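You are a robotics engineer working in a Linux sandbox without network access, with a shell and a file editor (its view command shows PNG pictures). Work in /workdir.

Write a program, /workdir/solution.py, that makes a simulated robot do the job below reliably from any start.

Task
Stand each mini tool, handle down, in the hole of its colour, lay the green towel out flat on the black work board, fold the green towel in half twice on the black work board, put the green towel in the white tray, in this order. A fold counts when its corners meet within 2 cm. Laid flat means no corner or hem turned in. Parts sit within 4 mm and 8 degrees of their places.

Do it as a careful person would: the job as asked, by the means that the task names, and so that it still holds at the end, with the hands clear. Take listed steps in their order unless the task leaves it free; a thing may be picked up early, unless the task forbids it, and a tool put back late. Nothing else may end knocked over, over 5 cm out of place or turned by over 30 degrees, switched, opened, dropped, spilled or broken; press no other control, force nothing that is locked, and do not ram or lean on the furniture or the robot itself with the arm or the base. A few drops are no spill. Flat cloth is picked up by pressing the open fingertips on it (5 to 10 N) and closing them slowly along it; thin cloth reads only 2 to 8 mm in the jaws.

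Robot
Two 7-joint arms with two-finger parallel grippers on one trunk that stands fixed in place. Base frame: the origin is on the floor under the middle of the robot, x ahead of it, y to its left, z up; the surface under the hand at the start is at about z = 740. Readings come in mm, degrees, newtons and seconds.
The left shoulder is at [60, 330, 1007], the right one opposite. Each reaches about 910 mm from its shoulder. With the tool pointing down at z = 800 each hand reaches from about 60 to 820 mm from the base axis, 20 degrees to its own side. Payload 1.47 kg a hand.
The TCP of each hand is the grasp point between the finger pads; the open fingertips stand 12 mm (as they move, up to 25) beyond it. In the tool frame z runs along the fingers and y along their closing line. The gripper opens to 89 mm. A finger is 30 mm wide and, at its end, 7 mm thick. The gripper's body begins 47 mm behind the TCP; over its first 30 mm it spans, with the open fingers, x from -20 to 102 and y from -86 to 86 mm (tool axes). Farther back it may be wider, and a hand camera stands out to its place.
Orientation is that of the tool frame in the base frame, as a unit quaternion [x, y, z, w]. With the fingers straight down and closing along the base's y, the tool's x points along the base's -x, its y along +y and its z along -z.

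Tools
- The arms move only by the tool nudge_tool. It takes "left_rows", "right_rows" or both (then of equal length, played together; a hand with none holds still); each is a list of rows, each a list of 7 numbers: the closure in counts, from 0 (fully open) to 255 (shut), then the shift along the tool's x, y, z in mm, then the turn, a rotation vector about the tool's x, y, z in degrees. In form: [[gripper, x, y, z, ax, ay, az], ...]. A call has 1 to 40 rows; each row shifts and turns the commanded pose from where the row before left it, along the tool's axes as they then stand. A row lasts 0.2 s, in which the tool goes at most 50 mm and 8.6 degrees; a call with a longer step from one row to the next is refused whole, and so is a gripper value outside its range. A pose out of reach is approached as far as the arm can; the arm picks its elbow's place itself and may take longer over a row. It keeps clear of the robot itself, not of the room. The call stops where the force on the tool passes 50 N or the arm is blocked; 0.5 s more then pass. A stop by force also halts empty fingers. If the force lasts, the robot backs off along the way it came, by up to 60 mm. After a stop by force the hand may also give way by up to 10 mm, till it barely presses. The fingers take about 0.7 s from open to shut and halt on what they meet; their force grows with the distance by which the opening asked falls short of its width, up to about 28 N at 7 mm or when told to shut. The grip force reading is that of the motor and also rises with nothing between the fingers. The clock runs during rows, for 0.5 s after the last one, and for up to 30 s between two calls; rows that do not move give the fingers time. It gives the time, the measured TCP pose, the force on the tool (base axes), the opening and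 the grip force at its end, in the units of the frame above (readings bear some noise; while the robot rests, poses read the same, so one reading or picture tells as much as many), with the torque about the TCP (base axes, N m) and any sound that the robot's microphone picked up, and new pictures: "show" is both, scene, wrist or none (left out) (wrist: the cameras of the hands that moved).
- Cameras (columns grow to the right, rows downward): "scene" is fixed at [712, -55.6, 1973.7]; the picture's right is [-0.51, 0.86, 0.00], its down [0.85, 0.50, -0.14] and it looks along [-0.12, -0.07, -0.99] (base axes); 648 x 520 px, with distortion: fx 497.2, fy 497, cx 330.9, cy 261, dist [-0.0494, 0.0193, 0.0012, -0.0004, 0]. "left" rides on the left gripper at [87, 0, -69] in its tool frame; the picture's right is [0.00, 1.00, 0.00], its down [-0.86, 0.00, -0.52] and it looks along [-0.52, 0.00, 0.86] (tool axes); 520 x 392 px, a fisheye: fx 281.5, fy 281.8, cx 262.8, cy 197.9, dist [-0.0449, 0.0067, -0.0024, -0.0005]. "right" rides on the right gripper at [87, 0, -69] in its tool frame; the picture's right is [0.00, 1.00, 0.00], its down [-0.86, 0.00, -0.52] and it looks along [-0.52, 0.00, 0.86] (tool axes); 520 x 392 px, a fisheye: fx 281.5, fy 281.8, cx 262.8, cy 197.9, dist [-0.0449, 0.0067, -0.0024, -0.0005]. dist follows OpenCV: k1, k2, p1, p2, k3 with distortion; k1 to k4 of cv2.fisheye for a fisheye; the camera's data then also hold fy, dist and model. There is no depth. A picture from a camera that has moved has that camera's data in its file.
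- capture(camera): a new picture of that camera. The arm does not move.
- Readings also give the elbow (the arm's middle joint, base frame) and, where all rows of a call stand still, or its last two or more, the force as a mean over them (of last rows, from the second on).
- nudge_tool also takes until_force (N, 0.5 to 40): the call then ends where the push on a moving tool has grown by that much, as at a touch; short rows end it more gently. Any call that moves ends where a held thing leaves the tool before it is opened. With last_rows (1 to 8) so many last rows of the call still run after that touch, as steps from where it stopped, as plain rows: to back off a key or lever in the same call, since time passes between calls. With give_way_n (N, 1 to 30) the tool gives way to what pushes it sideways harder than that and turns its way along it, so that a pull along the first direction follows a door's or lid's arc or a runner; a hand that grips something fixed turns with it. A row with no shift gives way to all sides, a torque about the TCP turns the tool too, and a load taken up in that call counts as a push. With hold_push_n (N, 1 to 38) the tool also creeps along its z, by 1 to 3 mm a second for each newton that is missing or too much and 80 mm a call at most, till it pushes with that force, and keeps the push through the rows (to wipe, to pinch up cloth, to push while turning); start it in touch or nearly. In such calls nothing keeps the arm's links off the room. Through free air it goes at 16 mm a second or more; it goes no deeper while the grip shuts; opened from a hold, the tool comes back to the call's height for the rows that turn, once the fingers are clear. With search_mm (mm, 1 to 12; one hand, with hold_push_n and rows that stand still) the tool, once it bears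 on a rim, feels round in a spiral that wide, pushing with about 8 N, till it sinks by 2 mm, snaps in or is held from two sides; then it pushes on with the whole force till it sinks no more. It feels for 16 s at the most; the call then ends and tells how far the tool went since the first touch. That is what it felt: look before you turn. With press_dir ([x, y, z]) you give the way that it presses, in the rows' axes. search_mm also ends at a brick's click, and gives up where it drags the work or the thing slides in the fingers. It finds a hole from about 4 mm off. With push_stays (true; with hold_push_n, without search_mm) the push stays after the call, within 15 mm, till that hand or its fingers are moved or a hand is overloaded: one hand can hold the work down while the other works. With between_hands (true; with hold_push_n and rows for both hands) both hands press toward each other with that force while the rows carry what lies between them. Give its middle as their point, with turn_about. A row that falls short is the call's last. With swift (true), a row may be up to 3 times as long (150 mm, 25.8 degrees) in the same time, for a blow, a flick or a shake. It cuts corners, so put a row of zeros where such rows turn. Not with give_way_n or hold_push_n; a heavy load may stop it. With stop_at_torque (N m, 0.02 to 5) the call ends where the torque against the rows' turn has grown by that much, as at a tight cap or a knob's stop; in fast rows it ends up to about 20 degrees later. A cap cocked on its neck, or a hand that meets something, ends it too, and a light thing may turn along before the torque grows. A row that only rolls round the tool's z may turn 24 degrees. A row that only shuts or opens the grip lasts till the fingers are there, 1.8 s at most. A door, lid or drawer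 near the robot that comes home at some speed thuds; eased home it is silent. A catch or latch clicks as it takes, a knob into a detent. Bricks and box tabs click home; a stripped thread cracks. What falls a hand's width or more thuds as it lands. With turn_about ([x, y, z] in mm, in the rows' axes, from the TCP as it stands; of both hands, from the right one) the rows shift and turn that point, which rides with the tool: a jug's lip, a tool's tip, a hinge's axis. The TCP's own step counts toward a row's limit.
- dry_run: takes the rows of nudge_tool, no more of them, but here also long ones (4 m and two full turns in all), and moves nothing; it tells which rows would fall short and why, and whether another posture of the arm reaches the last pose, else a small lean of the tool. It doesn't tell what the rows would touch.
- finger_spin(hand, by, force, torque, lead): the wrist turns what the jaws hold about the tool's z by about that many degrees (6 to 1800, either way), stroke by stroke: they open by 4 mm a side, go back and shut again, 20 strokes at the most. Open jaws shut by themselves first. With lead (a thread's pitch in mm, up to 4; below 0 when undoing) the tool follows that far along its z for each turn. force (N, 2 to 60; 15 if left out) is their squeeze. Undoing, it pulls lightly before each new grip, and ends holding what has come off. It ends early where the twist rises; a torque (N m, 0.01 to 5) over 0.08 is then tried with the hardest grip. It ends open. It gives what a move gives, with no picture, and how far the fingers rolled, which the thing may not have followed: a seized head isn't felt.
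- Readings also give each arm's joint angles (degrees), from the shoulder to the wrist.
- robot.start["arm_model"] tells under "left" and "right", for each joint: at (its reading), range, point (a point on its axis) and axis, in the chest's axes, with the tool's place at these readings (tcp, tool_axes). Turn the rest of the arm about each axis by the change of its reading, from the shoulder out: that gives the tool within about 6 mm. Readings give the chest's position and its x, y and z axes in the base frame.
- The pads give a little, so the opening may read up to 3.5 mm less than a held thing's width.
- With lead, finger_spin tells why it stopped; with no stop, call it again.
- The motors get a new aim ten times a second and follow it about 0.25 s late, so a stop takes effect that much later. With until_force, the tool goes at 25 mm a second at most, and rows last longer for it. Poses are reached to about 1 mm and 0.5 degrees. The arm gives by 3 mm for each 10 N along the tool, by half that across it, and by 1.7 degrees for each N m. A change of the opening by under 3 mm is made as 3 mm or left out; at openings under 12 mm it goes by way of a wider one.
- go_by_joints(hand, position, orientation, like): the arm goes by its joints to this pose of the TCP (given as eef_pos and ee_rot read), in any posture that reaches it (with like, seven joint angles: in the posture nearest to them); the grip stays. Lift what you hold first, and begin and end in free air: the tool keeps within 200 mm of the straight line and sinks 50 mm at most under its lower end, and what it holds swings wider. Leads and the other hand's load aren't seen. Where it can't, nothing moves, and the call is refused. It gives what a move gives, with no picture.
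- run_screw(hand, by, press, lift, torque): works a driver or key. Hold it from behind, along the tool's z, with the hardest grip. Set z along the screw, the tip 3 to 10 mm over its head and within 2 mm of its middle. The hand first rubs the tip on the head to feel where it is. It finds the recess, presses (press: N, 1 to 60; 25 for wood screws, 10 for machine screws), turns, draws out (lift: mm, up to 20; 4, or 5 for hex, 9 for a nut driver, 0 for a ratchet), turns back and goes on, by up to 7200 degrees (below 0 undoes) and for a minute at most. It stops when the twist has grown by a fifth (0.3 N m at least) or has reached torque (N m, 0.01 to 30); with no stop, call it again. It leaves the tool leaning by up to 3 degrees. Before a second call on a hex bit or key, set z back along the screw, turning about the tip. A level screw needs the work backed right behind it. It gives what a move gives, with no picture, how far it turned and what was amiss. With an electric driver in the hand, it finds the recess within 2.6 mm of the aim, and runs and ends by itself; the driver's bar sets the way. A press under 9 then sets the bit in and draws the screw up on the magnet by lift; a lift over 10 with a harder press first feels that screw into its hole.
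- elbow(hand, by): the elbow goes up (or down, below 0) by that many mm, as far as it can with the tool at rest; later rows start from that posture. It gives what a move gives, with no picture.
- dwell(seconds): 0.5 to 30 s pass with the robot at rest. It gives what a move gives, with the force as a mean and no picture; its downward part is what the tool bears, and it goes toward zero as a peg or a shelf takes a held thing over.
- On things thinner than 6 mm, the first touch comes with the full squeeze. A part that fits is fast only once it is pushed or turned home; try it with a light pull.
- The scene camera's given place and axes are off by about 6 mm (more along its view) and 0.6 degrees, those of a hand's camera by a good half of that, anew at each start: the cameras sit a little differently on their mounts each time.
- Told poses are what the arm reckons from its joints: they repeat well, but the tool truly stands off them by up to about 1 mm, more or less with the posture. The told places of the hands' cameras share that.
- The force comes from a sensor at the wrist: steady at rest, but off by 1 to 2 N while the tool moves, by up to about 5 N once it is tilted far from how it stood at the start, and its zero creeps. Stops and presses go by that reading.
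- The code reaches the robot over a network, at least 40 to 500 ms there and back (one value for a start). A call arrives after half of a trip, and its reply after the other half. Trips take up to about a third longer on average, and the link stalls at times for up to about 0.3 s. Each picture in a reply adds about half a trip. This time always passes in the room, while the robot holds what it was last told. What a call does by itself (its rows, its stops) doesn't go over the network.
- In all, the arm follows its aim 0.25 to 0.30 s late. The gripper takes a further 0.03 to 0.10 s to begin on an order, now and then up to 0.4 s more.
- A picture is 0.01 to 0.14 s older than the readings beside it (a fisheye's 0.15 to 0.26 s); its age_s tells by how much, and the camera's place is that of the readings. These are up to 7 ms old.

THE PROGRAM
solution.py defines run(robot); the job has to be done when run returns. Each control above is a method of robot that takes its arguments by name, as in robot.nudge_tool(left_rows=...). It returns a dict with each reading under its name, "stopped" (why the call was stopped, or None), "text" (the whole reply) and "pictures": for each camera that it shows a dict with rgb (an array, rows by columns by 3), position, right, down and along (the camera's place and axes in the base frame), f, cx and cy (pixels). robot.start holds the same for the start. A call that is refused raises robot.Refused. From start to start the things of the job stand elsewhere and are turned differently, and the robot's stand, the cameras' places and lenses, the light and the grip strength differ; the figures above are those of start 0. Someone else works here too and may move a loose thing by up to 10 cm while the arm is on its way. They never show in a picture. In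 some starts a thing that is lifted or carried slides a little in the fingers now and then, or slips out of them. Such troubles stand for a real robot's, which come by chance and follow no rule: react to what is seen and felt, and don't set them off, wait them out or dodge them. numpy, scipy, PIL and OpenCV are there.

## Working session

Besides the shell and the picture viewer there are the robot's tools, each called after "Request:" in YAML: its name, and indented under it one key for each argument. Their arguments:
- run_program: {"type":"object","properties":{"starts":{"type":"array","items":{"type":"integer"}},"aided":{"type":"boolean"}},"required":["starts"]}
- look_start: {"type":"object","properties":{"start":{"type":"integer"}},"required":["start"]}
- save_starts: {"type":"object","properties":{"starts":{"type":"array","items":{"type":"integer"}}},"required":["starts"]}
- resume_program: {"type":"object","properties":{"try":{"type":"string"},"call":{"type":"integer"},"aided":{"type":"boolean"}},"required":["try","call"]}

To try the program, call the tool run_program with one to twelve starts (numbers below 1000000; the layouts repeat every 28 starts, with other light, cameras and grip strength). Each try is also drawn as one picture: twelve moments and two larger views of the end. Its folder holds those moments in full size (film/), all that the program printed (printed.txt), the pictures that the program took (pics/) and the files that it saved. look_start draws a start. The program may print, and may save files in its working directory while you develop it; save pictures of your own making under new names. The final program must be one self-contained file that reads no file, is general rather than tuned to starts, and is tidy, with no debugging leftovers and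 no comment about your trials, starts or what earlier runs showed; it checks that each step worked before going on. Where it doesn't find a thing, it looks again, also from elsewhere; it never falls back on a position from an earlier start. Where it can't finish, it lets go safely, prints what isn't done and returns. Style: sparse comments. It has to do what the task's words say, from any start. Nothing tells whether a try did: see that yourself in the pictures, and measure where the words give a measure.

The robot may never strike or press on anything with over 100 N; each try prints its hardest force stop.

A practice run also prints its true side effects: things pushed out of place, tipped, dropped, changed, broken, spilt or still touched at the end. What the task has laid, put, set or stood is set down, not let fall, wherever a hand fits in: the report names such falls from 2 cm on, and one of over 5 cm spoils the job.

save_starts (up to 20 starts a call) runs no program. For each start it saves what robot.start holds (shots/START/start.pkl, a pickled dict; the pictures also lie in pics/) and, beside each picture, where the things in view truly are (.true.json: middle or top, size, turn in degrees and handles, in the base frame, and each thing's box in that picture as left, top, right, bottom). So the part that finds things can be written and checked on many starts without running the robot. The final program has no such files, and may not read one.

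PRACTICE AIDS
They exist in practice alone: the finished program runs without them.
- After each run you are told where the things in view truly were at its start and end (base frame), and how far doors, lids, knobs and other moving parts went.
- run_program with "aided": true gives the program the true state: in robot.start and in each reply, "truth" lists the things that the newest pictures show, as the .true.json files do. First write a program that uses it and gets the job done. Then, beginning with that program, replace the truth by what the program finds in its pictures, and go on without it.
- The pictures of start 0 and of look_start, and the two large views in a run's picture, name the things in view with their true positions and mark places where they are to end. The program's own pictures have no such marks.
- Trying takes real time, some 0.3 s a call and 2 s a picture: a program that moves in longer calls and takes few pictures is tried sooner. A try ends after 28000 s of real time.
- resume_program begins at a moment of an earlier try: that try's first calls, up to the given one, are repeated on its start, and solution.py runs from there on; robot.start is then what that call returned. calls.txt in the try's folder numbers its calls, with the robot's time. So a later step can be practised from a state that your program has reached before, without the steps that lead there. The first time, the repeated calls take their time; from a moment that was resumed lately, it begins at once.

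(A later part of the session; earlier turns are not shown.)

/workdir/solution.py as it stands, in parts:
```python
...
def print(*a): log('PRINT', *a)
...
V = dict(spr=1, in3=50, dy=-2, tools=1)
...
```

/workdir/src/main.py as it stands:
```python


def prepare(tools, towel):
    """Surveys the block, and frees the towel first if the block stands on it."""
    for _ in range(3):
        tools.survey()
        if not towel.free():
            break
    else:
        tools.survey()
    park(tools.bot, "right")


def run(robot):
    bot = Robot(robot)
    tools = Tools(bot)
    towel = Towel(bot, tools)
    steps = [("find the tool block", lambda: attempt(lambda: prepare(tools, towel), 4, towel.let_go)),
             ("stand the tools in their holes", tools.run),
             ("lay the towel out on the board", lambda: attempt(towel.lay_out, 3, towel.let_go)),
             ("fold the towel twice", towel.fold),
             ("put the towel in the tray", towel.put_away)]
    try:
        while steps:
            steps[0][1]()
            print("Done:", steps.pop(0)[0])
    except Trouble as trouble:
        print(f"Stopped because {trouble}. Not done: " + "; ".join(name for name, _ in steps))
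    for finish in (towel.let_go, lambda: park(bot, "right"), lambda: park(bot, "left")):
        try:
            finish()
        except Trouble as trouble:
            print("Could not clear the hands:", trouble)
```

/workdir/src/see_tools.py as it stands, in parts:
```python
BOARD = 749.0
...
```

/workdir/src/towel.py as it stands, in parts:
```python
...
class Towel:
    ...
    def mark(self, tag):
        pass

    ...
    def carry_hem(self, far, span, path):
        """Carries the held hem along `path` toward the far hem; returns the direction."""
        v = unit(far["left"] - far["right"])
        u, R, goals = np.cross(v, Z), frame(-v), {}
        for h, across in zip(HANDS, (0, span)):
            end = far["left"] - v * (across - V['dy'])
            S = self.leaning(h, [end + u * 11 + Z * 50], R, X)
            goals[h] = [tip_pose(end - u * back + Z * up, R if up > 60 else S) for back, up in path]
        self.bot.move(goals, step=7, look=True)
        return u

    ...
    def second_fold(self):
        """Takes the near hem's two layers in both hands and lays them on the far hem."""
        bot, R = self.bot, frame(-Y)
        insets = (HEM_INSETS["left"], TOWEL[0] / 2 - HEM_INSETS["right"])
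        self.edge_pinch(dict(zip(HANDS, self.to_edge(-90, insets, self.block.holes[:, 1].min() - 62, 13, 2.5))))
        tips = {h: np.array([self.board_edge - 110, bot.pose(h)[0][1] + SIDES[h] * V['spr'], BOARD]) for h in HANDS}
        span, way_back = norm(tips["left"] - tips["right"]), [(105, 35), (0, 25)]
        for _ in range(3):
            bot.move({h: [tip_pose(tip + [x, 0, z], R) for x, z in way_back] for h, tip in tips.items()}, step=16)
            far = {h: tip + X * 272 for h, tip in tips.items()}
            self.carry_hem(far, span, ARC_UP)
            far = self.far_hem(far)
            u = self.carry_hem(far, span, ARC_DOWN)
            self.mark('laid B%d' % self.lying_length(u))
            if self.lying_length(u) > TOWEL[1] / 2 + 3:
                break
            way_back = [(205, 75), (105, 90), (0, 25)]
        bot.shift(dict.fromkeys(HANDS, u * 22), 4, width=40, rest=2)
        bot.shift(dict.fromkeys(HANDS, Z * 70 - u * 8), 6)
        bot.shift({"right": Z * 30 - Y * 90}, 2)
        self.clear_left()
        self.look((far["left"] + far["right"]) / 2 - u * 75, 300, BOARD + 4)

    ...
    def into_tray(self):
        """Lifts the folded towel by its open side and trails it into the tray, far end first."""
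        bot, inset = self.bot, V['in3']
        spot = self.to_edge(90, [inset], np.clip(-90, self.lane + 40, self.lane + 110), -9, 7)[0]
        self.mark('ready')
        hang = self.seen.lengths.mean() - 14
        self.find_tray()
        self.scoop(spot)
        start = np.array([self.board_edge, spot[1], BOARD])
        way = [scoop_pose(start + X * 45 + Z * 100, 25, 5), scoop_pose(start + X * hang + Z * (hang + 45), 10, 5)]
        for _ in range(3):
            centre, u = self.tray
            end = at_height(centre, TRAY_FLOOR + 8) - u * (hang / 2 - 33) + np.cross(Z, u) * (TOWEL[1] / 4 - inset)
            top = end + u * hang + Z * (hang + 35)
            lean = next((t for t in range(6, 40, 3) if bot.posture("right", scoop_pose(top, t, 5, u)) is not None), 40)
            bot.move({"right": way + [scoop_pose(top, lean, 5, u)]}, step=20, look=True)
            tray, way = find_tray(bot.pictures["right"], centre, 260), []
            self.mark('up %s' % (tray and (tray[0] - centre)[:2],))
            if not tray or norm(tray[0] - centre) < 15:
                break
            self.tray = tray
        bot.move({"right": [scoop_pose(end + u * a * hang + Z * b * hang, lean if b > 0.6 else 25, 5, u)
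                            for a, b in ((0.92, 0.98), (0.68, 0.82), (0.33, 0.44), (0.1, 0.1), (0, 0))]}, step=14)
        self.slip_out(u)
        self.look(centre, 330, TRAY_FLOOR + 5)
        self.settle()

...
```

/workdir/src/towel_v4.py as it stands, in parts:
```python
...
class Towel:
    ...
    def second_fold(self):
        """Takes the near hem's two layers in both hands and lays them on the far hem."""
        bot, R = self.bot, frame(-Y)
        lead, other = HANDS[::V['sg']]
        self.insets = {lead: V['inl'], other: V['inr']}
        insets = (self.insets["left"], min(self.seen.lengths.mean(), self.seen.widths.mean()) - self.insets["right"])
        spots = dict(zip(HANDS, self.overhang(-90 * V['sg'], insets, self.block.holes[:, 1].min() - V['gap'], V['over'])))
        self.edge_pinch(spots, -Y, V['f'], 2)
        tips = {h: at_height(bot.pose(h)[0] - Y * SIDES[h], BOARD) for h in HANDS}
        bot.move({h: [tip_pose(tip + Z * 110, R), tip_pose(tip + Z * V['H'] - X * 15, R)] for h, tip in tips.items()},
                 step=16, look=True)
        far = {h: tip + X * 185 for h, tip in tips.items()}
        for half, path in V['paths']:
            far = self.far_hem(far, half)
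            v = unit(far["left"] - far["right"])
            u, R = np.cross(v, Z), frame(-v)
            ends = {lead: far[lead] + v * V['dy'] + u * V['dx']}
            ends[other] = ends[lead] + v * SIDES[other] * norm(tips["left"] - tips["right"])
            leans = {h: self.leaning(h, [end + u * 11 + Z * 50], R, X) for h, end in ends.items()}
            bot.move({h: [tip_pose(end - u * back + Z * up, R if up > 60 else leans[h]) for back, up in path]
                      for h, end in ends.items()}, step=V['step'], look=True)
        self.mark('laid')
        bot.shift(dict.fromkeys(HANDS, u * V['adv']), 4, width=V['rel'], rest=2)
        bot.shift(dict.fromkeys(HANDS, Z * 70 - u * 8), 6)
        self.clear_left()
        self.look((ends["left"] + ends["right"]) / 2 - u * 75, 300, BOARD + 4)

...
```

```bash
cd /workdir/src; cat tools.py; cat see_towel.py
```

```text
GRIP_AT = 62  # from the handle's end
TOOL_OPENING = 30


def park(bot, h):
    side = 1 if h == "left" else -1
    p, R = bot.pose(h)
    if p[2] < 940:
        bot.go({h: [(at_height(p, 950), R)]})
    bot.fly(h, (np.array([400.0, 380 * side, 1020]), frame(-Y * side)), width=FULL_OPEN)


class Tools:
    """Stands the tools in the block with the left hand."""

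    def __init__(self, bot):
        self.bot, self.block, self.colours = bot, None, None
        self.lying, self.homes, self.standing, self.regripped = {}, {}, set(), set()

    def view(self, target, height, side=-Y, hand="left"):
        return self.bot.fly(hand, self.bot.viewpoint(hand, target, height, side), width=FULL_OPEN)

    def survey(self):
        """Finds the block and its colours, and sets both hand cameras right by its rings."""
        bot = self.bot
        bot.mount_error.update(dict.fromkeys(HANDS, np.zeros(6)))
        for x, y in ((600, 100), (600, 280), (600, -100), (480, 100), (720, 100)):
            block = find_block(self.view(np.array([x, y, BOARD]), 380), [x, y], 330)
            if block:
                break
        else:
            raise Trouble("the tool block is not in sight")
        views, centre = [], block.centre
        cam = self.view(centre + Y * 45, 270)
        block = find_block(cam, centre, 260)
        if not block:
            raise Trouble("the holes are not in sight")
        self.colours = np.array([ring_colour(cam, hole) for hole in block.holes])
        overview = cam

        def add(hand, cam):
            seen = find_block(cam, block.centre, 260, self.colours)
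            if seen and norm(seen.centre - block.centre) > 18:
                raise Trouble("the block has been moved")
            if seen:
                views.append((hand, cam, seen))

        add("left", cam)
        add("left", self.view(block.centre, 230, X))
        add("left", bot.fly("left", (block.centre + [-30, 150, 130], frame(Z, [0.2, -1, -0.25]))))
        park(bot, "left")
        for side in (Y, X):
            add("right", self.view(block.centre - Y * 40, 260, side, "right"))
        park(bot, "right")
        bot.mount_error.update(calibrate(views)[0])
        self.block = calibrate(views)[1]
        overview = overview.corrected(bot.mount_error["left"])
        self.lying = {k: self.locate(overview, k, self.block.centre + Y * 100, 280) for k in range(8)}

    def locate(self, cam, k, around, half):
        for slack in (0.04, 0.07):
            found = find_handle(cam, self.colours, k, around, half, slack)
            if found and self.block.clearance(found[0]) > 10:
                return found
        return None

    def track_block(self, cam):
        """Follows the block if it has been moved; False if the picture doesn't show it."""
        seen = find_block(cam, self.block.centre, 260, self.colours)
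        if seen and max(norm(ring - self.block.holes[k]) for k, (ring, _) in seen.rings.items()) > 3:
            self.block = seen
        return seen is not None

    def lift_block(self):
        bot = self.bot
        for _ in range(3):
            block = self.block
            p, R = at_height(block.centre, BOARD + 31), frame(-block.R[:, 0] * np.sign(block.R[0, 0]))
            bot.fly("left", (at_height(p - X * 60, CRUISE), R), width=FULL_OPEN, look=False)
            bot.move({"left": [(p + Z * 110, R)]}, look=True)
            if self.track_block(bot.pictures["left"]) and norm(self.block.centre - block.centre) < 4:
                break
        bot.move({"left": [(p + Z * 30, R)]}, step=30)
        bot.shift({"left": -Z * 30}, 6, until_force=8)
        if bot.pose("left")[0][2] < p[2] + 5:
            bot.shift({"left": 0 * Z}, 4, width=60, rest=2)
        if abs(bot.width("left") - 2 * BLOCK_HALF[1]) > 5:
            self.lower_block()
            raise Trouble("the block can't be gripped")
        bot.shift({"left": Z * 10}, 4)

    def lower_block(self):
        bot = self.bot
        bot.shift({"left": Z * (BOARD + 28 - bot.pose("left")[0][2])}, 10, until_force=9)
        bot.shift({"left": Z}, 3, width=FULL_OPEN, rest=2)
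        bot.shift({"left": Z * 60}, 4)
        park(bot, "left")

    def search(self, k):
        for dx, dy, side in ((0, 110, -Y), (-120, 200, -Y), (0, -90, -Y), (130, 150, X), (-180, 0, X), (0, 0, Y)):
            target = at_height(self.block.centre + [dx, dy, 0], BOARD)
            cam = self.view(target, 340, side)
            self.track_block(cam)
            found = self.locate(cam, k, target, 340)
            if found:
                return found
        raise Trouble("a tool is not in sight")

    def grasp_pose(self, middle, axis):
        """Fingertips down beside the handle, leaning about it as little as the reach allows."""
        spot = middle + axis * (GRIP_AT - HANDLE_LENGTH / 2)
        outward = np.sign(np.cross(axis, -Z) @ (spot - self.bot.arms["left"].shoulder))
        for lean in range(0, 26, 2):
            R = turn(axis, lean * outward) @ frame(axis, axis * -0.05 - Z)
            lowest = (TOOL_OPENING / 2 + 5) * math.sin(math.radians(lean)) + 0.8
            p = spot - R[:, 2] * (finger_reach(TOOL_OPENING) + (HANDLE_RADIUS - lowest) / R[2, 2])
            if self.bot.posture("left", (p + Z * 80, R)) is not None:
                return p, R
        raise Trouble("a tool is out of reach")

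    def hover(self, pose):
        """Brings the hand over a lying tool, clear of those that stand, and looks."""
        bot, (p, R) = self.bot, pose
        goal = (p + Z * 80 - flat(R[:, 0]) * 22, R)
        trace, miss = bot.arms["left"].follow(bot.joints("left"), [goal])
        beside = [self.side() @ (point - self.block.centre) > 62 for point in
                  (goal[0], goal[0] + R @ CAMERA, bot.pose("left")[0])]
        if miss > 1 or abs(trace[-1] - bot.posture("left", goal)).max() > 50 or not all(beside):
            here, S = bot.pose("left")
            if here[2] < 940:
                bot.go({"left": [(at_height(here, 950), S)]})
            high = at_height(goal[0], CRUISE)
            while bot.posture("left", (high, R)) is None and high[0] > 300:
                high = high - X * 25
            bot.fly("left", (high, R))
            bot.move({"left": [(at_height(goal[0], 900), R)]})
        bot.move({"left": [goal]}, width={"left": TOOL_OPENING}, look=True)
        return bot.pictures["left"]

    def side(self):
        """Across the block, toward the left arm's side."""
        across = self.block.R[:, 1]
        return across * np.sign(across @ (self.bot.arms["left"].shoulder - self.block.centre + Y * 600))

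    def pick(self, k):
        """Grips tool `k`; returns its handle's end and its axis in the hand's frame."""
        bot = self.bot
        for _ in range(4):
            expected = self.lying[k] or self.search(k)
            cam = self.hover(self.grasp_pose(*expected))
            self.lying[k] = found = self.locate(cam, k, expected[0], 150)
            if found and norm(found[0] - expected[0]) < 15 and abs(found[1] @ expected[1]) > 0.96:
                break
        else:
            raise Trouble("a tool can't be made out")
        middle, axis = found[0], found[1] * np.sign(found[1] @ expected[1])
        p, R = self.grasp_pose(middle, axis)
        bot.move({"left": [(p + Z * 50, R), (p + Z * 28, R)]}, step=30)
        steps = (5, 5, 5, 4, 3, 2, *[1.2] * 16, -0.7)
        rows = [bot.row(TOOL_OPENING, R.T @ -Z * step) for step in steps] + [bot.row(14), bot.row(0), bot.row(0)]
        bot.play({"left": rows}, "wrist", until_force=2.5, last_rows=4)
        bot.asked["left"] = 0
        q, S = bot.pose("left")
        middle = middle + Z * (q[2] - p[2]) * (q[2] < p[2] - 5)
        askew = k not in self.regripped and not handle_in_place(bot.pictures["left"], middle, axis)
        if askew:
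            self.regripped.add(k)
        if askew or not 12 < bot.width("left") < 17 or q[2] > p[2] + 6:
            self.let_go()
            raise Trouble("the grasp missed")
        self.homes.setdefault(k, (q, S))
        self.lying[k] = None
        grip = Z * (middle[2] - q[2]) / S[2, 2]
        along = unit(S.T @ axis * [1, 0, 1])
        return grip - along * ((q + S @ grip - middle) @ axis + HANDLE_LENGTH / 2), along

    def let_go(self):
        self.bot.shift({"left": Z}, 2, width=TOOL_OPENING, rest=2)
        self.bot.shift({"left": Z * 70}, 3)

    def upright(self, k, end, along, height, back=0):
        """The pose that holds the tool upright, its end `height` over its hole."""
        toward = turn(Z, 10) @ -self.side()
        R = frame(Z, toward) @ np.array([along, Y, np.cross(along, Y)])
        return self.block.holes[k] + Z * height + self.side() * back - R @ end, R

    @staticmethod
    def way_up(pose, sight):
        p, R = pose
        return [(p + Z * 25, R), (at_height(p, sight[0][2]), blend(pose, sight, 2)[0][1]), sight]

    def insert(self, k, end, along):
        """Lowers the held tool to the bottom of its hole; False if it isn't there."""
        bot = self.bot

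        def depth():
            p, R = bot.pose("left")
            return BLOCK_TOP - (p + R @ end)[2]

        def push(force):
            way = HOLE_DEPTH + 10 - depth()
            return bot.shift({"left": -Z * way}, math.ceil(way / 2.5), until_force=force)["stopped"]

        bot.move({"left": [self.upright(k, end, along, 35, 10), self.upright(k, end, along, 14)]}, step=30)
        for force in (4, 8):
            touched = push(force)
            self.mark('push %.1f' % depth())
            if depth() > HOLE_DEPTH - 12:
                return bool(touched)
        bot.play({"left": [bot.row(0)] * 3}, hold_push_n=6, search_mm=8,
                 press_dir=[float(c) for c in bot.pose("left")[1].T @ -Z])
        self.mark('search %.1f' % depth())
        return depth() > HOLE_DEPTH / 2

    def stand(self, k):
        bot = self.bot
        end, along = self.pick(k)
        sight = self.upright(k, end, along, 40, 110)
        try:
            p, R = bot.pose("left")
            if R[:, 0] @ self.side() > -0.7 or self.side() @ (p - self.block.centre) < 90:
                bot.move({"left": [(p + Z * 25, R), (at_height(p, 950), R)]}, step=35)
                bot.fly("left", (at_height(sight[0], CRUISE), frame(-self.side())), look=False)
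            bot.move({"left": self.way_up(bot.pose("left"), sight)}, step=35, look=True)
            for _ in range(3):
                self.track_block(bot.pictures["left"])
                if self.insert(k, end, along):
                    break
                bot.move({"left": [self.upright(k, end, along, 40), self.upright(k, end, along, 40, 110)]}, step=30, look=True)
            else:
                raise Trouble("a tool didn't go into its hole")
        except Trouble:
            self.put_back(k, sight)
            raise
        bot.shift({"left": Z}, 2, width=26, rest=2)
        q, S = bot.pose("left")
        away = -flat(S[:, 2])
        bot.move({"left": [(q + away * 45 + Z * 3, S), (q + away * 105 + Z * 45, S)]}, step=28, look=True)
        self.track_block(bot.pictures["left"])
        if not self.stands(bot.pictures["left"], k):
            raise Trouble("a tool isn't in its hole")
        self.standing.add(k)

    def put_back(self, k, sight):
        """Lays a tool that is still held down where it was first taken up."""
        bot = self.bot
        p, R = bot.pose("left")
        if bot.width("left") > 10:
            bot.go({"left": [(at_height(p, sight[0][2]), R), *self.way_up(self.homes[k], sight)[::-1]]}, step=30)
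            bot.shift({"left": -Z * 27}, 14, until_force=3)
        self.let_go()

    def stands(self, cam, k):
        points = self.block.holes[k] + Z * np.arange(12.0, 44, 2)[:, None, None] + np.arange(-2.0, 3)[:, None] * cam.R[:, 0]
        colour = np.median(cam.sample(points).reshape(-1, 3), axis=0)
        gaps = [float(tint_gap(colour, c, 0.7)) for c in self.colours]
        return gaps[k] < min(0.08, min(gaps) + 0.02)

    def mark(self, tag):
        pass

    def run(self):
        """Fills the row of holes that is farther from the hand first; a tool that fails waits for the rest of its row."""
        for row in (-1, 1):
            tools = [k for k in range(8) if row * self.side() @ self.block.R @ HOLES[k] > 0]
            for _ in range(3):
                for k in sorted(set(tools) - self.standing, key=lambda k: -self.block.holes[k][0]):
                    try:
                        attempt(lambda: self.stand(k), 2)
                    except Trouble as trouble:
                        print("Left for later:", trouble)
        park(self.bot, "left")
        if len(self.standing) < 8:
            raise Trouble("not all tools stand in their holes")


def attempt(step, times, recover=None):
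    for left in reversed(range(times)):
        try:
            return step()
        except Trouble as trouble:
            if not left:
                raise
            print("Trying again:", trouble)
            if recover:
                recover()


TOWEL = np.array([423.0, 300.0])
BOARD_HEIGHT = 9
TRAY_HALF, TRAY_RIM, TRAY_FLOOR = np.array([140.0, 110.0]), BOARD + 30, BOARD + 4


def green(rgb):
    """Over 1 on green cloth, passing 1 at its edge."""
    r, g, b = np.moveaxis(cv2.GaussianBlur(rgb.astype(np.float32), (0, 0), 0.8), -1, 0)
    over_red, over_blue = (g - r) / (g + r + 10), (g - b) / (g + b + 10)
    hue = (over_red + 0.6 * over_blue > 0.085) & (over_red > -0.005) & (over_blue > 0.05)
    chroma = np.where(hue, g - 0.62 * r - 0.38 * b, 0)
    return chroma / (0.45 * cv2.dilate(chroma, np.ones((5, 5), np.uint8)) + 1)


class Outline:
    """A towel's edge. `u` runs away from the robot; corners: near left, near right, far right, far left."""

    def __init__(self, points, area, whole):
        self.points, self.area, self.whole = points, area, whole
        angle = cv2.minAreaRect(points[:, :2].astype(np.float32))[2]
        u = turn(Z, (angle + 45) % 90 - 45) @ X
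        v = np.cross(Z, u)
        c = self.corners = np.array([points[np.argmax(points @ d)] for d in (v - u, -u - v, u - v, u + v)])
        self.u = unit(c[2] + c[3] - c[0] - c[1] + np.cross(c[0] + c[3] - c[1] - c[2], Z))
        self.v = np.cross(Z, self.u)
        self.centre = c.mean(0)
        self.lengths = np.array([(c[3] - c[0]) @ self.u, (c[2] - c[1]) @ self.u])
        self.widths = np.array([(c[0] - c[1]) @ self.v, (c[3] - c[2]) @ self.v])

    def edge(self, start, direction, half=13):
        """Where the line from `start` leaves the cloth."""
        offsets = self.points - start
        along = offsets[(abs(offsets @ np.cross(Z, direction)) < half) & (offsets @ direction > 0)] @ direction
        if not len(along):
            raise Trouble("the towel's edge is not in sight")
        return start + direction * np.median(along)

    def mismatch(self, cam):
        """The share of the edge in view that a later picture doesn't show in its place."""
        edge = self.points[::5, None]
        outward = (edge - self.centre) / np.linalg.norm(edge - self.centre, axis=-1, keepdims=True)
        pairs = edge + outward * np.array([-14, 14])[:, None]
        cloth = cam.sample(pairs, green(cam.rgb)) > 1
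        in_view = cam.sees(pairs).all(1) & (np.linalg.norm(edge[:, 0, :2] - cam.pos[:2], axis=1) < 260)
        return round(float(((cloth != [True, False]).any(1) & in_view).sum() / max(in_view.sum(), 20)), 2)


def find_towel(cam, around, half=420, z=BOARD + 2, board_edge=None):
    grid = Grid(at_height(around, z), half, half, 1)
    if board_edge:
        grid.points[..., 2] -= BOARD_HEIGHT * np.clip((board_edge - 15 - grid.points[..., 0]) / 15, 0, 1)
    seen = cam.sees(grid.points)
    mask = ((cam.sample(grid.points, green(cam.rgb)) > 1) & seen).astype(np.uint8)
    count, labels, stats, _ = cv2.connectedComponentsWithStats(cv2.morphologyEx(mask, cv2.MORPH_OPEN, np.ones((9, 9))))
    if count < 2 or stats[1:, 4].max() < 4000:
        return None
    mask &= cv2.dilate((labels == 1 + stats[1:, 4].argmax()).astype(np.uint8), np.ones((13, 13)))
    cells = max(cv2.findContours(mask, cv2.RETR_EXTERNAL, cv2.CHAIN_APPROX_NONE)[0], key=cv2.contourArea)
    free = cv2.erode(seen.astype(np.uint8), np.ones((5, 5)), borderValue=0)[cells[:, 0, 1], cells[:, 0, 0]]
    return Outline(grid.point(cells[:, 0]), cv2.contourArea(cells), free.mean() > 0.99)


def find_board_edge(cam, y):
    """The x at which the light table gives way to the dark board, or None."""
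    grid = Grid([480, y, BOARD], 130, 400, 2)
    light = np.log(cam.sample(grid.points).astype(np.float32).min(-1) + 10)
    bare = cam.sees(grid.points) & (cam.sample(grid.points, green(cam.rgb)) < 0.3)
    profile = (np.clip(light[:-3] - light[3:], 0, 0.7) * bare[:-3] * bare[3:]).sum(1)
    if profile.max() < 15:
        return None
    rows = np.arange(len(profile))
    near = abs(rows - profile.argmax()) < 4
    return float(grid.point([0, np.average(rows[near], weights=profile[near] ** 2) + 1.5])[0])


def find_tray(cam, around, half=330):
    """The tray's middle and the direction of its long side, or None."""
    best = (0, None, None)
    for angle in range(-42, 43, 3):
        grid = Grid(at_height(around, TRAY_RIM), half, half, 2, turn(Z, angle) @ X)
        light = np.log(cam.sample(grid.points).astype(np.float32).min(-1) + 10)
        seen = cam.sees(grid.points)
        a, b = (TRAY_HALF / grid.step).astype(int)
        sides = []
        for axis, offset, length in ((0, a, b), (1, b, a)):
            rise = np.clip(np.roll(light, -2, axis) - np.roll(light, 2, axis), -0.6, 0.6)
            rise = cv2.blur(rise * seen, (2 * length - 15, 1) if axis == 0 else (1, 2 * length - 15))
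            sides += [np.roll(rise, offset, axis), -np.roll(rise, -offset, axis)]
        _, score, _, cell = cv2.minMaxLoc(cv2.GaussianBlur(np.mean(sides, axis=0), (0, 0), 1))
        if score > best[0]:
            best = (score, grid.point(cell), grid.u)
    return best[1:] if best[0] > 0.27 else None
```

```bash
cd /workdir/src; cat see_tools.py; cat dbg.py dbg_tools.py dbg_towel.py mkx.py; cat ../dev/rep.py
```

```text
BOARD = 749.0
BLOCK_TOP, BLOCK_HALF = BOARD + 40, np.array([134.0, 38.0])
HOLES = np.array([[-112 + 32 * k, 16 if k % 2 else -16, 0] for k in range(8)], float)
HOLE_DEPTH, RING_RADIUS = 32, 14.5
HANDLE_LENGTH, HANDLE_RADIUS = 80, 7


def tint(rgb):
    rgb = np.asarray(rgb, np.float32) + 2
    return rgb / rgb.sum(-1, keepdims=True)


def tint_gap(rgb, colour, pale):
    """Distance in tint to `colour`, which sheen may bleach and shade may deepen."""
    seen, wanted = tint(rgb) - 1 / 3, tint(colour) - 1 / 3
    strength = np.clip(seen @ wanted / (wanted @ wanted + 1e-9), pale, 1.6)
    return np.linalg.norm(seen - strength[..., None] * wanted, axis=-1)


def peaks(score, size, count):
    rows, cols = np.nonzero(score == cv2.dilate(score, np.ones((size, size), np.uint8)))
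    order = np.argsort(-score[rows, cols])[:count]
    return np.column_stack([cols, rows])[order]


def trace_ring(cam, centre):
    """The ring's exact centre, the share of its rim that is seen, and its colour."""
    angles, radii = np.arange(36) * math.pi / 18, np.arange(11, 18.1, 0.25)
    out = np.column_stack([np.cos(angles), np.sin(angles), 0 * angles])
    for _ in range(3):
        rays = cam.sample(centre + out[:, None] * radii[:, None]).astype(np.float32)
        edge = np.linalg.norm(np.gradient(cv2.GaussianBlur(rays, (7, 1), 0), axis=1), axis=-1)
        miss = radii[edge.argmax(1)] - RING_RADIUS
        shift = np.zeros(3)
        for tolerance in (3, 1.5, 1):
            good = (abs(miss - out @ shift) < tolerance) & (edge.max(1) > 1)
            shift = np.linalg.solve(out[good].T @ out[good] + 0.2 * np.eye(3), out[good].T @ miss[good])
        centre = centre + shift
    return centre, good.mean(), np.median(rays[good, 3], axis=0) if good.any() else np.zeros(3)


def ring_colour(cam, centre):
    out = np.array([turn(Z, angle) @ X for angle in range(0, 360, 10)])
    return np.median(cam.sample(centre + out[:, None] * 11.75).reshape(-1, 3).astype(np.float32), axis=0)


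def find_rings(cam, around, half):
    grid = Grid(at_height(around, BLOCK_TOP), half, half, 1.5)
    image = np.sqrt(cam.sample(grid.points).astype(np.float32))
    gx, gy = cv2.Sobel(image, -1, 1, 0), cv2.Sobel(image, -1, 0, 1)
    xx, yy, xy = (gx * gx).sum(-1), (gy * gy).sum(-1), (gx * gy).sum(-1)
    y, x = np.mgrid[-12:13, -12:13] * grid.step
    r, angle = np.hypot(x, y), np.arctan2(y, x)
    rims = np.exp(-(r - RING_RADIUS) ** 2 / 2) + np.exp(-(r - 8.5) ** 2 / 2)
    score = (cv2.filter2D((xx - yy) / (xx + yy + 20), -1, rims * np.cos(2 * angle))
             + cv2.filter2D(2 * xy / (xx + yy + 20), -1, rims * np.sin(2 * angle)))
    rings = [trace_ring(cam, grid.point(cell)) for cell in peaks(score, 13, 16)]
    return [(centre, colour) for centre, share, colour in rings if share > 0.6]


def fit_pose(model, seen):
    a, b = model - model.mean(0), seen - seen.mean(0)
    R = turn(Z, math.degrees(math.atan2(np.cross(a, b)[:, 2].sum(), (a * b).sum())))
    return seen.mean(0) - R @ model.mean(0), R


class Block:
    def __init__(self, centre, R, rings):
        self.centre, self.R, self.rings = centre, R, rings
        self.holes = centre + HOLES @ R.T

    def clearance(self, point):
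        return float((abs((point - self.centre) @ self.R)[:2] - BLOCK_HALF).max())


def find_block(cam, around, half, colours=None):
    """The block that fits most rings; with `colours`, only rings of the hole's colour count."""
    rings = find_rings(cam, around, half)
    if len(rings) < 3:
        return None
    centres = np.array([centre for centre, _ in rings])
    fits = np.ones((8, len(rings)), bool)
    if colours is not None:
        gaps = np.array([tint_gap([colour for _, colour in rings], c, 0.4) for c in colours])
        fits = gaps < gaps.min(0) + 0.03
    best = {}
    for i, j in itertools.combinations(range(len(rings)), 2):
        apart = norm(centres[i] - centres[j])
        for k, m in itertools.permutations(range(8), 2):
            if fits[k, i] and fits[m, j] and abs(norm(HOLES[k] - HOLES[m]) - apart) < 2 + apart / 30:
                centre, R = fit_pose(HOLES[[k, m]], centres[[i, j]])
                if colours is not None or R[0, 0] > 0:
                    near = np.linalg.norm((centre + HOLES @ R.T)[:, None] - centres, axis=-1) < 5
                    best = max(best, dict(zip(*np.nonzero(near & fits))), key=len)
    if len(best) < (7 if colours is None else 3):
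        return None
    return Block(*fit_pose(HOLES[list(best)], centres[list(best.values())]), {k: rings[i] for k, i in best.items()})


def calibrate(views):
    """Mount errors that make all (hand, camera, block) views agree, and the block they then show."""
    marks = [(HANDS.index(h), cam, HOLES[list(block.rings)], cam.project([c for c, _ in block.rings.values()]))
             for h, cam, block in views]
    spread = np.tile([3, 3, 3, 0.4, 0.4, 0.4], 2)

    def misses(x):
        centre, R = x[12:15], turn(Z, x[15])
        seen = [cam.corrected(x[6 * k:6 * k + 6]).on_level(pixels, centre[2]) - centre - holes @ R.T
                for k, cam, holes, pixels in marks]
        return np.r_[np.concatenate(seen)[:, :2].ravel(), x[:12] / spread, centre[2] - BLOCK_TOP]

    first = views[0][2]
    x = least_squares(misses, np.r_[np.zeros(12), first.centre, heading(first.R[:, 0])], loss="soft_l1").x
    return dict(zip(HANDS, (x[:6], x[6:12]))), Block(at_height(x[12:14], BLOCK_TOP), turn(Z, x[15]), first.rings)


def handle_likeness(image, colours, k, slack):
    gaps = np.array([tint_gap(image, c, 0.95) for c in colours])
    light = image.astype(np.float32).max(-1)
    least = 0.5 if np.ptp(tint(colours[k])) < 0.1 else 0.25
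    bright = np.clip((light / colours[k].max() - least) / 0.1 + 0.5, 0, 1)
    return (bright * np.clip(2 - gaps[k] / slack, 0, 1) * (gaps[k] < gaps.min(0) + 0.01)).astype(np.float32)


def find_handle(cam, colours, k, around, half, slack):
    """Middle of the lying handle of colour `k` and its direction toward the tool's head, or None."""
    grid = Grid(at_height(around, BOARD + HANDLE_RADIUS), half, half, 2)
    like, seen = handle_likeness(cam.sample(grid.points), colours, k, slack), cam.sees(grid.points)
    like, unknown = like * seen, np.maximum(like, ~seen)
    y, x = np.mgrid[-25:26, -25:26] * grid.step
    best = (0, None, None)
    for angle in np.radians(np.arange(0, 180, 7.5)):
        along, across = abs(y * math.cos(angle) + x * math.sin(angle)), abs(x * math.cos(angle) - y * math.sin(angle))
        bar, beside = (along < 40) & (across < 5.5), (along < 40) & (abs(across - 13) < 3)
        beyond = (abs(along - 47) < 3) & (across < 5.5)
        scores = (cv2.filter2D(like, -1, bar / bar.sum() - 0.4 * beyond / beyond.sum())
                  - cv2.filter2D(unknown, -1, 1.5 * beside / beside.sum()))
        _, score, _, cell = cv2.minMaxLoc(scores)
        if score > best[0]:
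            best = (score, grid.point(cell), grid.u * math.cos(angle) + grid.v * math.sin(angle))
    score, middle, axis = best
    if score < 0.45:
        return None
    for _ in range(3):
        patch = Grid(middle, 70, 11, 1, axis)
        like = handle_likeness(cam.sample(patch.points), colours, k, slack)
        full = np.clip(like.sum(1) / 12, 1e-3, 1)
        first = int(np.convolve(full, np.ones(HANDLE_LENGTH + 6), "valid").argmax())
        rows = np.arange(first, first + HANDLE_LENGTH + 6)
        sides = (like[rows] @ np.arange(23)) / (like[rows].sum(1) + 1e-6)
        centre = np.average(rows, weights=full[rows])
        slope, offset = np.polyfit(rows - centre, sides, 1, w=full[rows])
        middle, axis = patch.point([offset, centre]), unit(patch.u + slope * patch.v)
    if full[rows].sum() < 0.75 * HANDLE_LENGTH:
        return None
    points = Grid(middle, 66, 19, 1, axis).points
    image = np.sqrt(cam.sample(points).astype(np.float32))
    left, right = image[:, :3].mean(1, keepdims=True), image[:, -3:].mean(1, keepdims=True)
    neck = (np.minimum(abs(image - left).sum(-1), abs(image - right).sum(-1)) * cam.sees(points))[:, 13:-13].max(1)
    return middle, axis if np.median(neck[-21:]) > np.median(neck[:21]) else -axis


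def handle_in_place(cam, middle, axis):
    """Whether both ends of a gripped handle look like its middle."""
    def colour(offset):
        return np.median(cam.sample(Grid(middle + axis * offset + Z * 4, 2, 3, 1, axis).points).reshape(-1, 3), axis=0)

    inner = colour(0)
    return all(tint_gap(end, inner, 0.6) < 0.06 and 0.5 < (end.max() + 1) / (inner.max() + 1) < 2 for end in (colour(-30), colour(32)))


import os, pickle, time, builtins
np.set_printoptions(precision=1, suppress=True, linewidth=170)
TRUTH = {}
START = int(os.getcwd().split('start')[-1].split('_')[0]) if 'start' in os.getcwd() else -1
def log(*a):
    with open('log.txt', 'a') as f: builtins.print(*a, file=f)
_note = Robot.note
def _note2(self, reply):
    for t in reply.get("truth") or []:
        if "centre" in t:
            old = TRUTH.get(t["name"]); TRUTH[t["name"]] = t
            if old and any(w in t["name"] for w in ('mini', 'block', 'tray')) and "left_eef_pos" in reply:
                d = np.array(t["centre"]) - old["centre"]
                if norm(d) > 4 and abs(d[2]) < 10 and t["centre"][2] < 775: log('   MOVED', t["name"], d, 't', reply['t'], 'hand', np.array(reply["left_eef_pos"]) - t["centre"])
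    if reply.get("stopped") and 'changed by as' not in reply["stopped"]: log("   stopped:", reply["stopped"][:90])
    for l in reply.get("text", "").split("\n"):
        if any(w in l for w in ("out of reach", "sound", "heard", "clear of", "thud")): log("   TEXT t", reply.get("t"), l[:170])
    return _note(self, reply)
Robot.note = _note2
def tc():
    return np.array(TRUTH["green towel"]["own_corners"], float) if "green towel" in TRUTH else np.zeros((4, 3))
def ptc(bot, tag):
    log(tag, "t", bot.state["t"], "true", tc().astype(int).tolist())
def sh(bot, tag, hands=HANDS):
    log(tag, " | ".join("%s p%s F%s w%.1f g%.0f" % (h[0], bot.pose(h)[0], bot.force(h), bot.width(h), bot.state[h + "_grasp_force"]) for h in hands))
def dump(name, obj):
    pickle.dump(obj, open(name + ".pkl", "wb"))

def print(*a): log('PRINT', *a)
def wrap(cls, name, after=None, before=None):
    f = getattr(cls, name)
    def g(self, *a, **k):
        if before: before(self, *a, **k)
        r = f(self, *a, **k)
        if after: after(self, r, *a, **k)
        return r
    setattr(cls, name, g)
T0 = time.time()

_go = Robot.go
def _go2(s, goals, **k):
    why = _go(s, goals, **k)
    if why == 'fell short': log('SHORT', {h: (g[-1][0], s.pose(h)[0], s.joints(h)) for h, g in goals.items()}, s.state['text'][:400])
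    return why
Robot.go = _go2

NAMES = ['mini ' + n for n in 'dibber spade tamper trowel pick rake lifter brush'.split()]
def tt(k):
    t = TRUTH.get(NAMES[k]); return (np.array(t['centre']), t['tilt'], t['yaw']) if t else None
wrap(Tools, 'survey', lambda s, r: log('survey t', s.bot.state['t'], s.block.centre, '%.2f' % heading(s.block.R[:, 0]), 'true', TRUTH.get('tool block', {}).get('centre'), TRUTH.get('tool block', {}).get('yaw'), 'err', s.bot.mount_error['left'], s.bot.mount_error['right'], 'missing', [k for k in range(8) if not s.lying[k]]))
def _pk(s, r, k): s.held = r; log(' pick', k, 'end', r[0], 'w', s.bot.width('left'), 'q', s.bot.joints('left').round(), 'true', tt(k))
wrap(Tools, 'pick', _pk)
def _tb(s, r, cam):
    b = find_block(cam, s.block.centre, 260, s.colours); msg = ''
    if TRUTH and getattr(s, 'held', None) and s.bot.width('left') < 20:
        p, R = s.bot.pose('left'); t = min((TRUTH[n] for n in NAMES if n in TRUTH), key=lambda t: norm(t['centre'] - p))
        msg = 'inhand err %s tilt %s' % (np.array(t['centre']) - (p + R @ (s.held[0] + s.held[1] * t['size'][2] / 2)), t['tilt'])
    log('   track', None if b is None else ((b.centre - s.block.centre)[:2], len(b.rings)), msg)
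wrap(Tools, 'track_block', _tb)
wrap(Tools, 'stand', lambda s, r, k: log('   stood', k, 't', s.bot.state['t'], tt(k), 'real', int(time.time() - T0)))

Tools.mark = lambda s, tag: log('   ' + tag, s.bot.force('left'))
_hip = handle_in_place
def handle_in_place(cam, middle, axis):
    r = _hip(cam, middle, axis)
    c = [np.median(cam.sample(Grid(middle + axis * o + Z * 4, 2, 3, 1, axis).points).reshape(-1, 3), axis=0) for o in (-30, 0, 32)]
    log('   inplace', r, ['%.3f %.2f' % (tint_gap(e, c[1], 0.6), e.max() / c[1].max()) for e in c[::2]]); return r

def gaps():
    t = tc(); f = lambda a, b: (t[a] - t[b])[:2].astype(int).tolist()
    return 'fold1 %s %s fold2 MAX %d rel %s' % (f(3, 0), f(2, 1), max(norm(a - b) for a in t for b in t), (t - t[3])[:3].astype(int).tolist())
def _mark(s, tag):
    if tag == 'up': sh(s.bot, '  raised')
    if tag == 'half' or tag.startswith('far'): log('  TENS', ['%.1f' % s.bot.force(h)[1] for h in HANDS])
    if tag == 'shut': sh(s.bot, '  closed')
    if tag == 'touch':
        t = tc(); log('  OFF', ['%.1f' % ((s.bot.pose(h)[0] - t[i].mean(0)) @ unit(flat(t[i[1]] - t[i[0]]))) for h, i in (('left', [0, 3]), ('right', [1, 2]))], 'My', ['%.2f' % s.bot.state[h + '_moment'][1] for h in HANDS])
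    if tag == 'ready': tag += ' ' + gaps().split('fold2')[1]
    if tag.startswith('laid B'): log('TRIAL', tag[5:], 'T%.0f z%.0f/%.0f' % (s.bot.force('right')[1], s.bot.force('left')[2], s.bot.force('right')[2]))
    if tag.startswith(('room', 'up [', 'up N')): log('TRIAL', tag.replace(' ', '').replace('.', ','))
    ptc(s.bot, '  ' + tag)
Towel.mark = _mark
def _lk(s, r, *a, **k):
    t = tc(); log('  look t', s.bot.state['t'], 'centre', r.centre[:2], 'yaw %.1f' % heading(r.u), r.lengths, r.widths, 'area %.3f' % (r.area / TOWEL.prod()), 'true', t[:, :2].astype(int).tolist(), 'err', (r.centre - t.mean(0))[:2])
wrap(Towel, 'look', _lk)
wrap(Towel, 'find_tray', lambda s, r: log('  tray', s.tray[0][:2], '%.0f' % heading(s.tray[1]), 'true', TRUTH.get('white tray', {}).get('centre'), 'edge', s.board_edge))
wrap(Towel, 'slide', None, lambda s, c, u: log(' SLIDE', (c - s.seen.centre)[:2], 'turn %.0f' % -heading(s.seen.u), 'to', c[:2]))
wrap(Towel, 'first_fold', lambda s, r: log('GAP1', gaps().split('fold2')[0], s.seen.lengths.round(), s.seen.widths.round()))
wrap(Towel, 'second_fold', lambda s, r: log('GAP2', gaps().split('fold2')[1], s.seen.lengths.round(), s.seen.widths.round()))
wrap(Towel, 'into_tray', lambda s, r: log('GAP3', gaps().split('fold2')[1], s.seen.lengths.round(), s.seen.widths.round(), 't', int(s.bot.state['t']), 'real', int(time.time() - T0)))
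wrap(Tools, 'lift_block', lambda s, r: sh(s.bot, 'LIFTED', ['left']))
wrap(Tools, 'lower_block', lambda s, r: log('LOWERED', TRUTH.get('tool block', {}).get('centre'), TRUTH.get('tool block', {}).get('yaw')))
import sys,json
V={int(k):v for k,v in json.load(open(sys.argv[1])).items()}
S=json.load(open('/workdir/src/S.json'))
for k in V: V[k]['s']=S[str(k%28)]
src=''.join(open('/workdir/src/'+f).read() for f in sys.argv[2:])
src+=f'''
VARIANTS={V}
_run=run
def run(robot):
    try: _run(robot)
    except Exception:
        import traceback; log(traceback.format_exc()[-700:]); print('CRASH')
'''
open('/workdir/solution.py','w').write(src); compile(src,'s','exec'); print('built',list(V))
import sys,glob,re
for d in sorted(glob.glob('/workdir/runs/%s_start*'%sys.argv[1]),key=lambda d:int(d.split('start')[1])):
    out=[]
    for l in open(d+'/log.txt'):
        l=l.strip()
        if l.startswith('{'): out.append(re.sub(r"[' {}]",'',l))
        elif l.startswith('GAP1'): out.append('F1 '+re.sub(r'[ .]+',' ',l[11:]).replace(', ',',').replace(' ]',']'))
        elif l.startswith(('GAP2','GAP3','ready')):
            m=re.search(r'MAX (\d+) rel (\[\[.*?\]\])',l); r=eval(m[2]); rest=re.findall(r'\[([\d. ]+)\]',l[m.end():])
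            out.append('%s %s %s'%({'GAP2':'F2','GAP3':'END','read':'rdy'}[l[:4]],m[1],' '.join('%d,%d'%tuple(p[:2]) for p in r) if l[0]=='G' else '')+(' L'+'/'.join(rest).replace('.','') if l.startswith('GAP') else '')+(' t'+l.split(' t ')[1].split()[0] if l.startswith('GAP3') else ''))
        elif l.startswith('PRINT Done'): pass
        elif l.startswith(('raised','closed')):
            w=[x for x in re.findall(r' w([\d.]+)',l) if float(x)<20]; g=[int(x) for x,y in zip(re.findall(r' g(\d+)',l),re.findall(r' w([\d.]+)',l)) if float(y)<7]; out.append(l[0]+'/'.join(w)+('!g%d'%min(g) if g and min(g)<15 else ''))
        elif l.startswith('TENS') and len(sys.argv)>2: out.append('T'+'/'.join(eval(l[5:])))
        elif l.startswith('TRIAL'): out.append(l[6:])
        elif l.startswith('lip'): out.append(l.split(' t ')[0])
        elif re.search(r'stopped|Error|Trouble|Refused|PRINT|SHORT|MOVED|CHK',l): out.append(re.sub(r' t [\d.]+ true.*','',l)[:int(sys.argv[2]) if len(sys.argv)>2 else 110])
    print(d.split('start')[1],'; '.join(out))
```

```bash
cd /workdir/src; cp towel.py towel_v6.py
python3 - <<'E'
s=open('towel.py').read()
s=s.replace("""end = far["left"] - v * (across - V['dy'])""","""end = far["left"] - v * (across + 2)""")
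s=s.replace("""SIDES[h] * V['spr'], BOARD""","""SIDES[h], BOARD""")
s=s.replace("self.bot, V['in3']","self.bot, 50")
open('towel.py','w').write(s)
s=open('see_towel.py').read()
s=s.replace("return round(float(((cloth != [True, False]).any(1) & in_view).sum() / max(in_view.sum(), 20)), 2)","return ((cloth != [True, False]).any(1) & in_view).sum() / max(in_view.sum(), 20)")
open('see_towel.py','w').write(s)
E
grep -n "V\[" towel.py tools.py
cat > final.py <<'E'
import re,ast
src=''.join(open('/workdir/src/'+f).read() for f in 'core.py see_tools.py tools.py see_towel.py towel.py main.py'.split())
src=re.sub(r'    def mark\(self, tag\):\n        pass\n\n','',src)
src=re.sub(r'^ *self\.mark\(.*\n','',src,flags=re.M)
assert 'mark(' not in src and "V[" not in src
ast.parse(src)
open('/workdir/solution.py','w').write(src); print(len(src.splitlines()),'lines; longest',max(map(len,src.splitlines())))
E
python3 final.py; python3 -m pyflakes ../solution.py; cp ../solution.py ../final_v1.py
```

```text
1387 lines; longest 135
python3.13: No module named pyflakes
```

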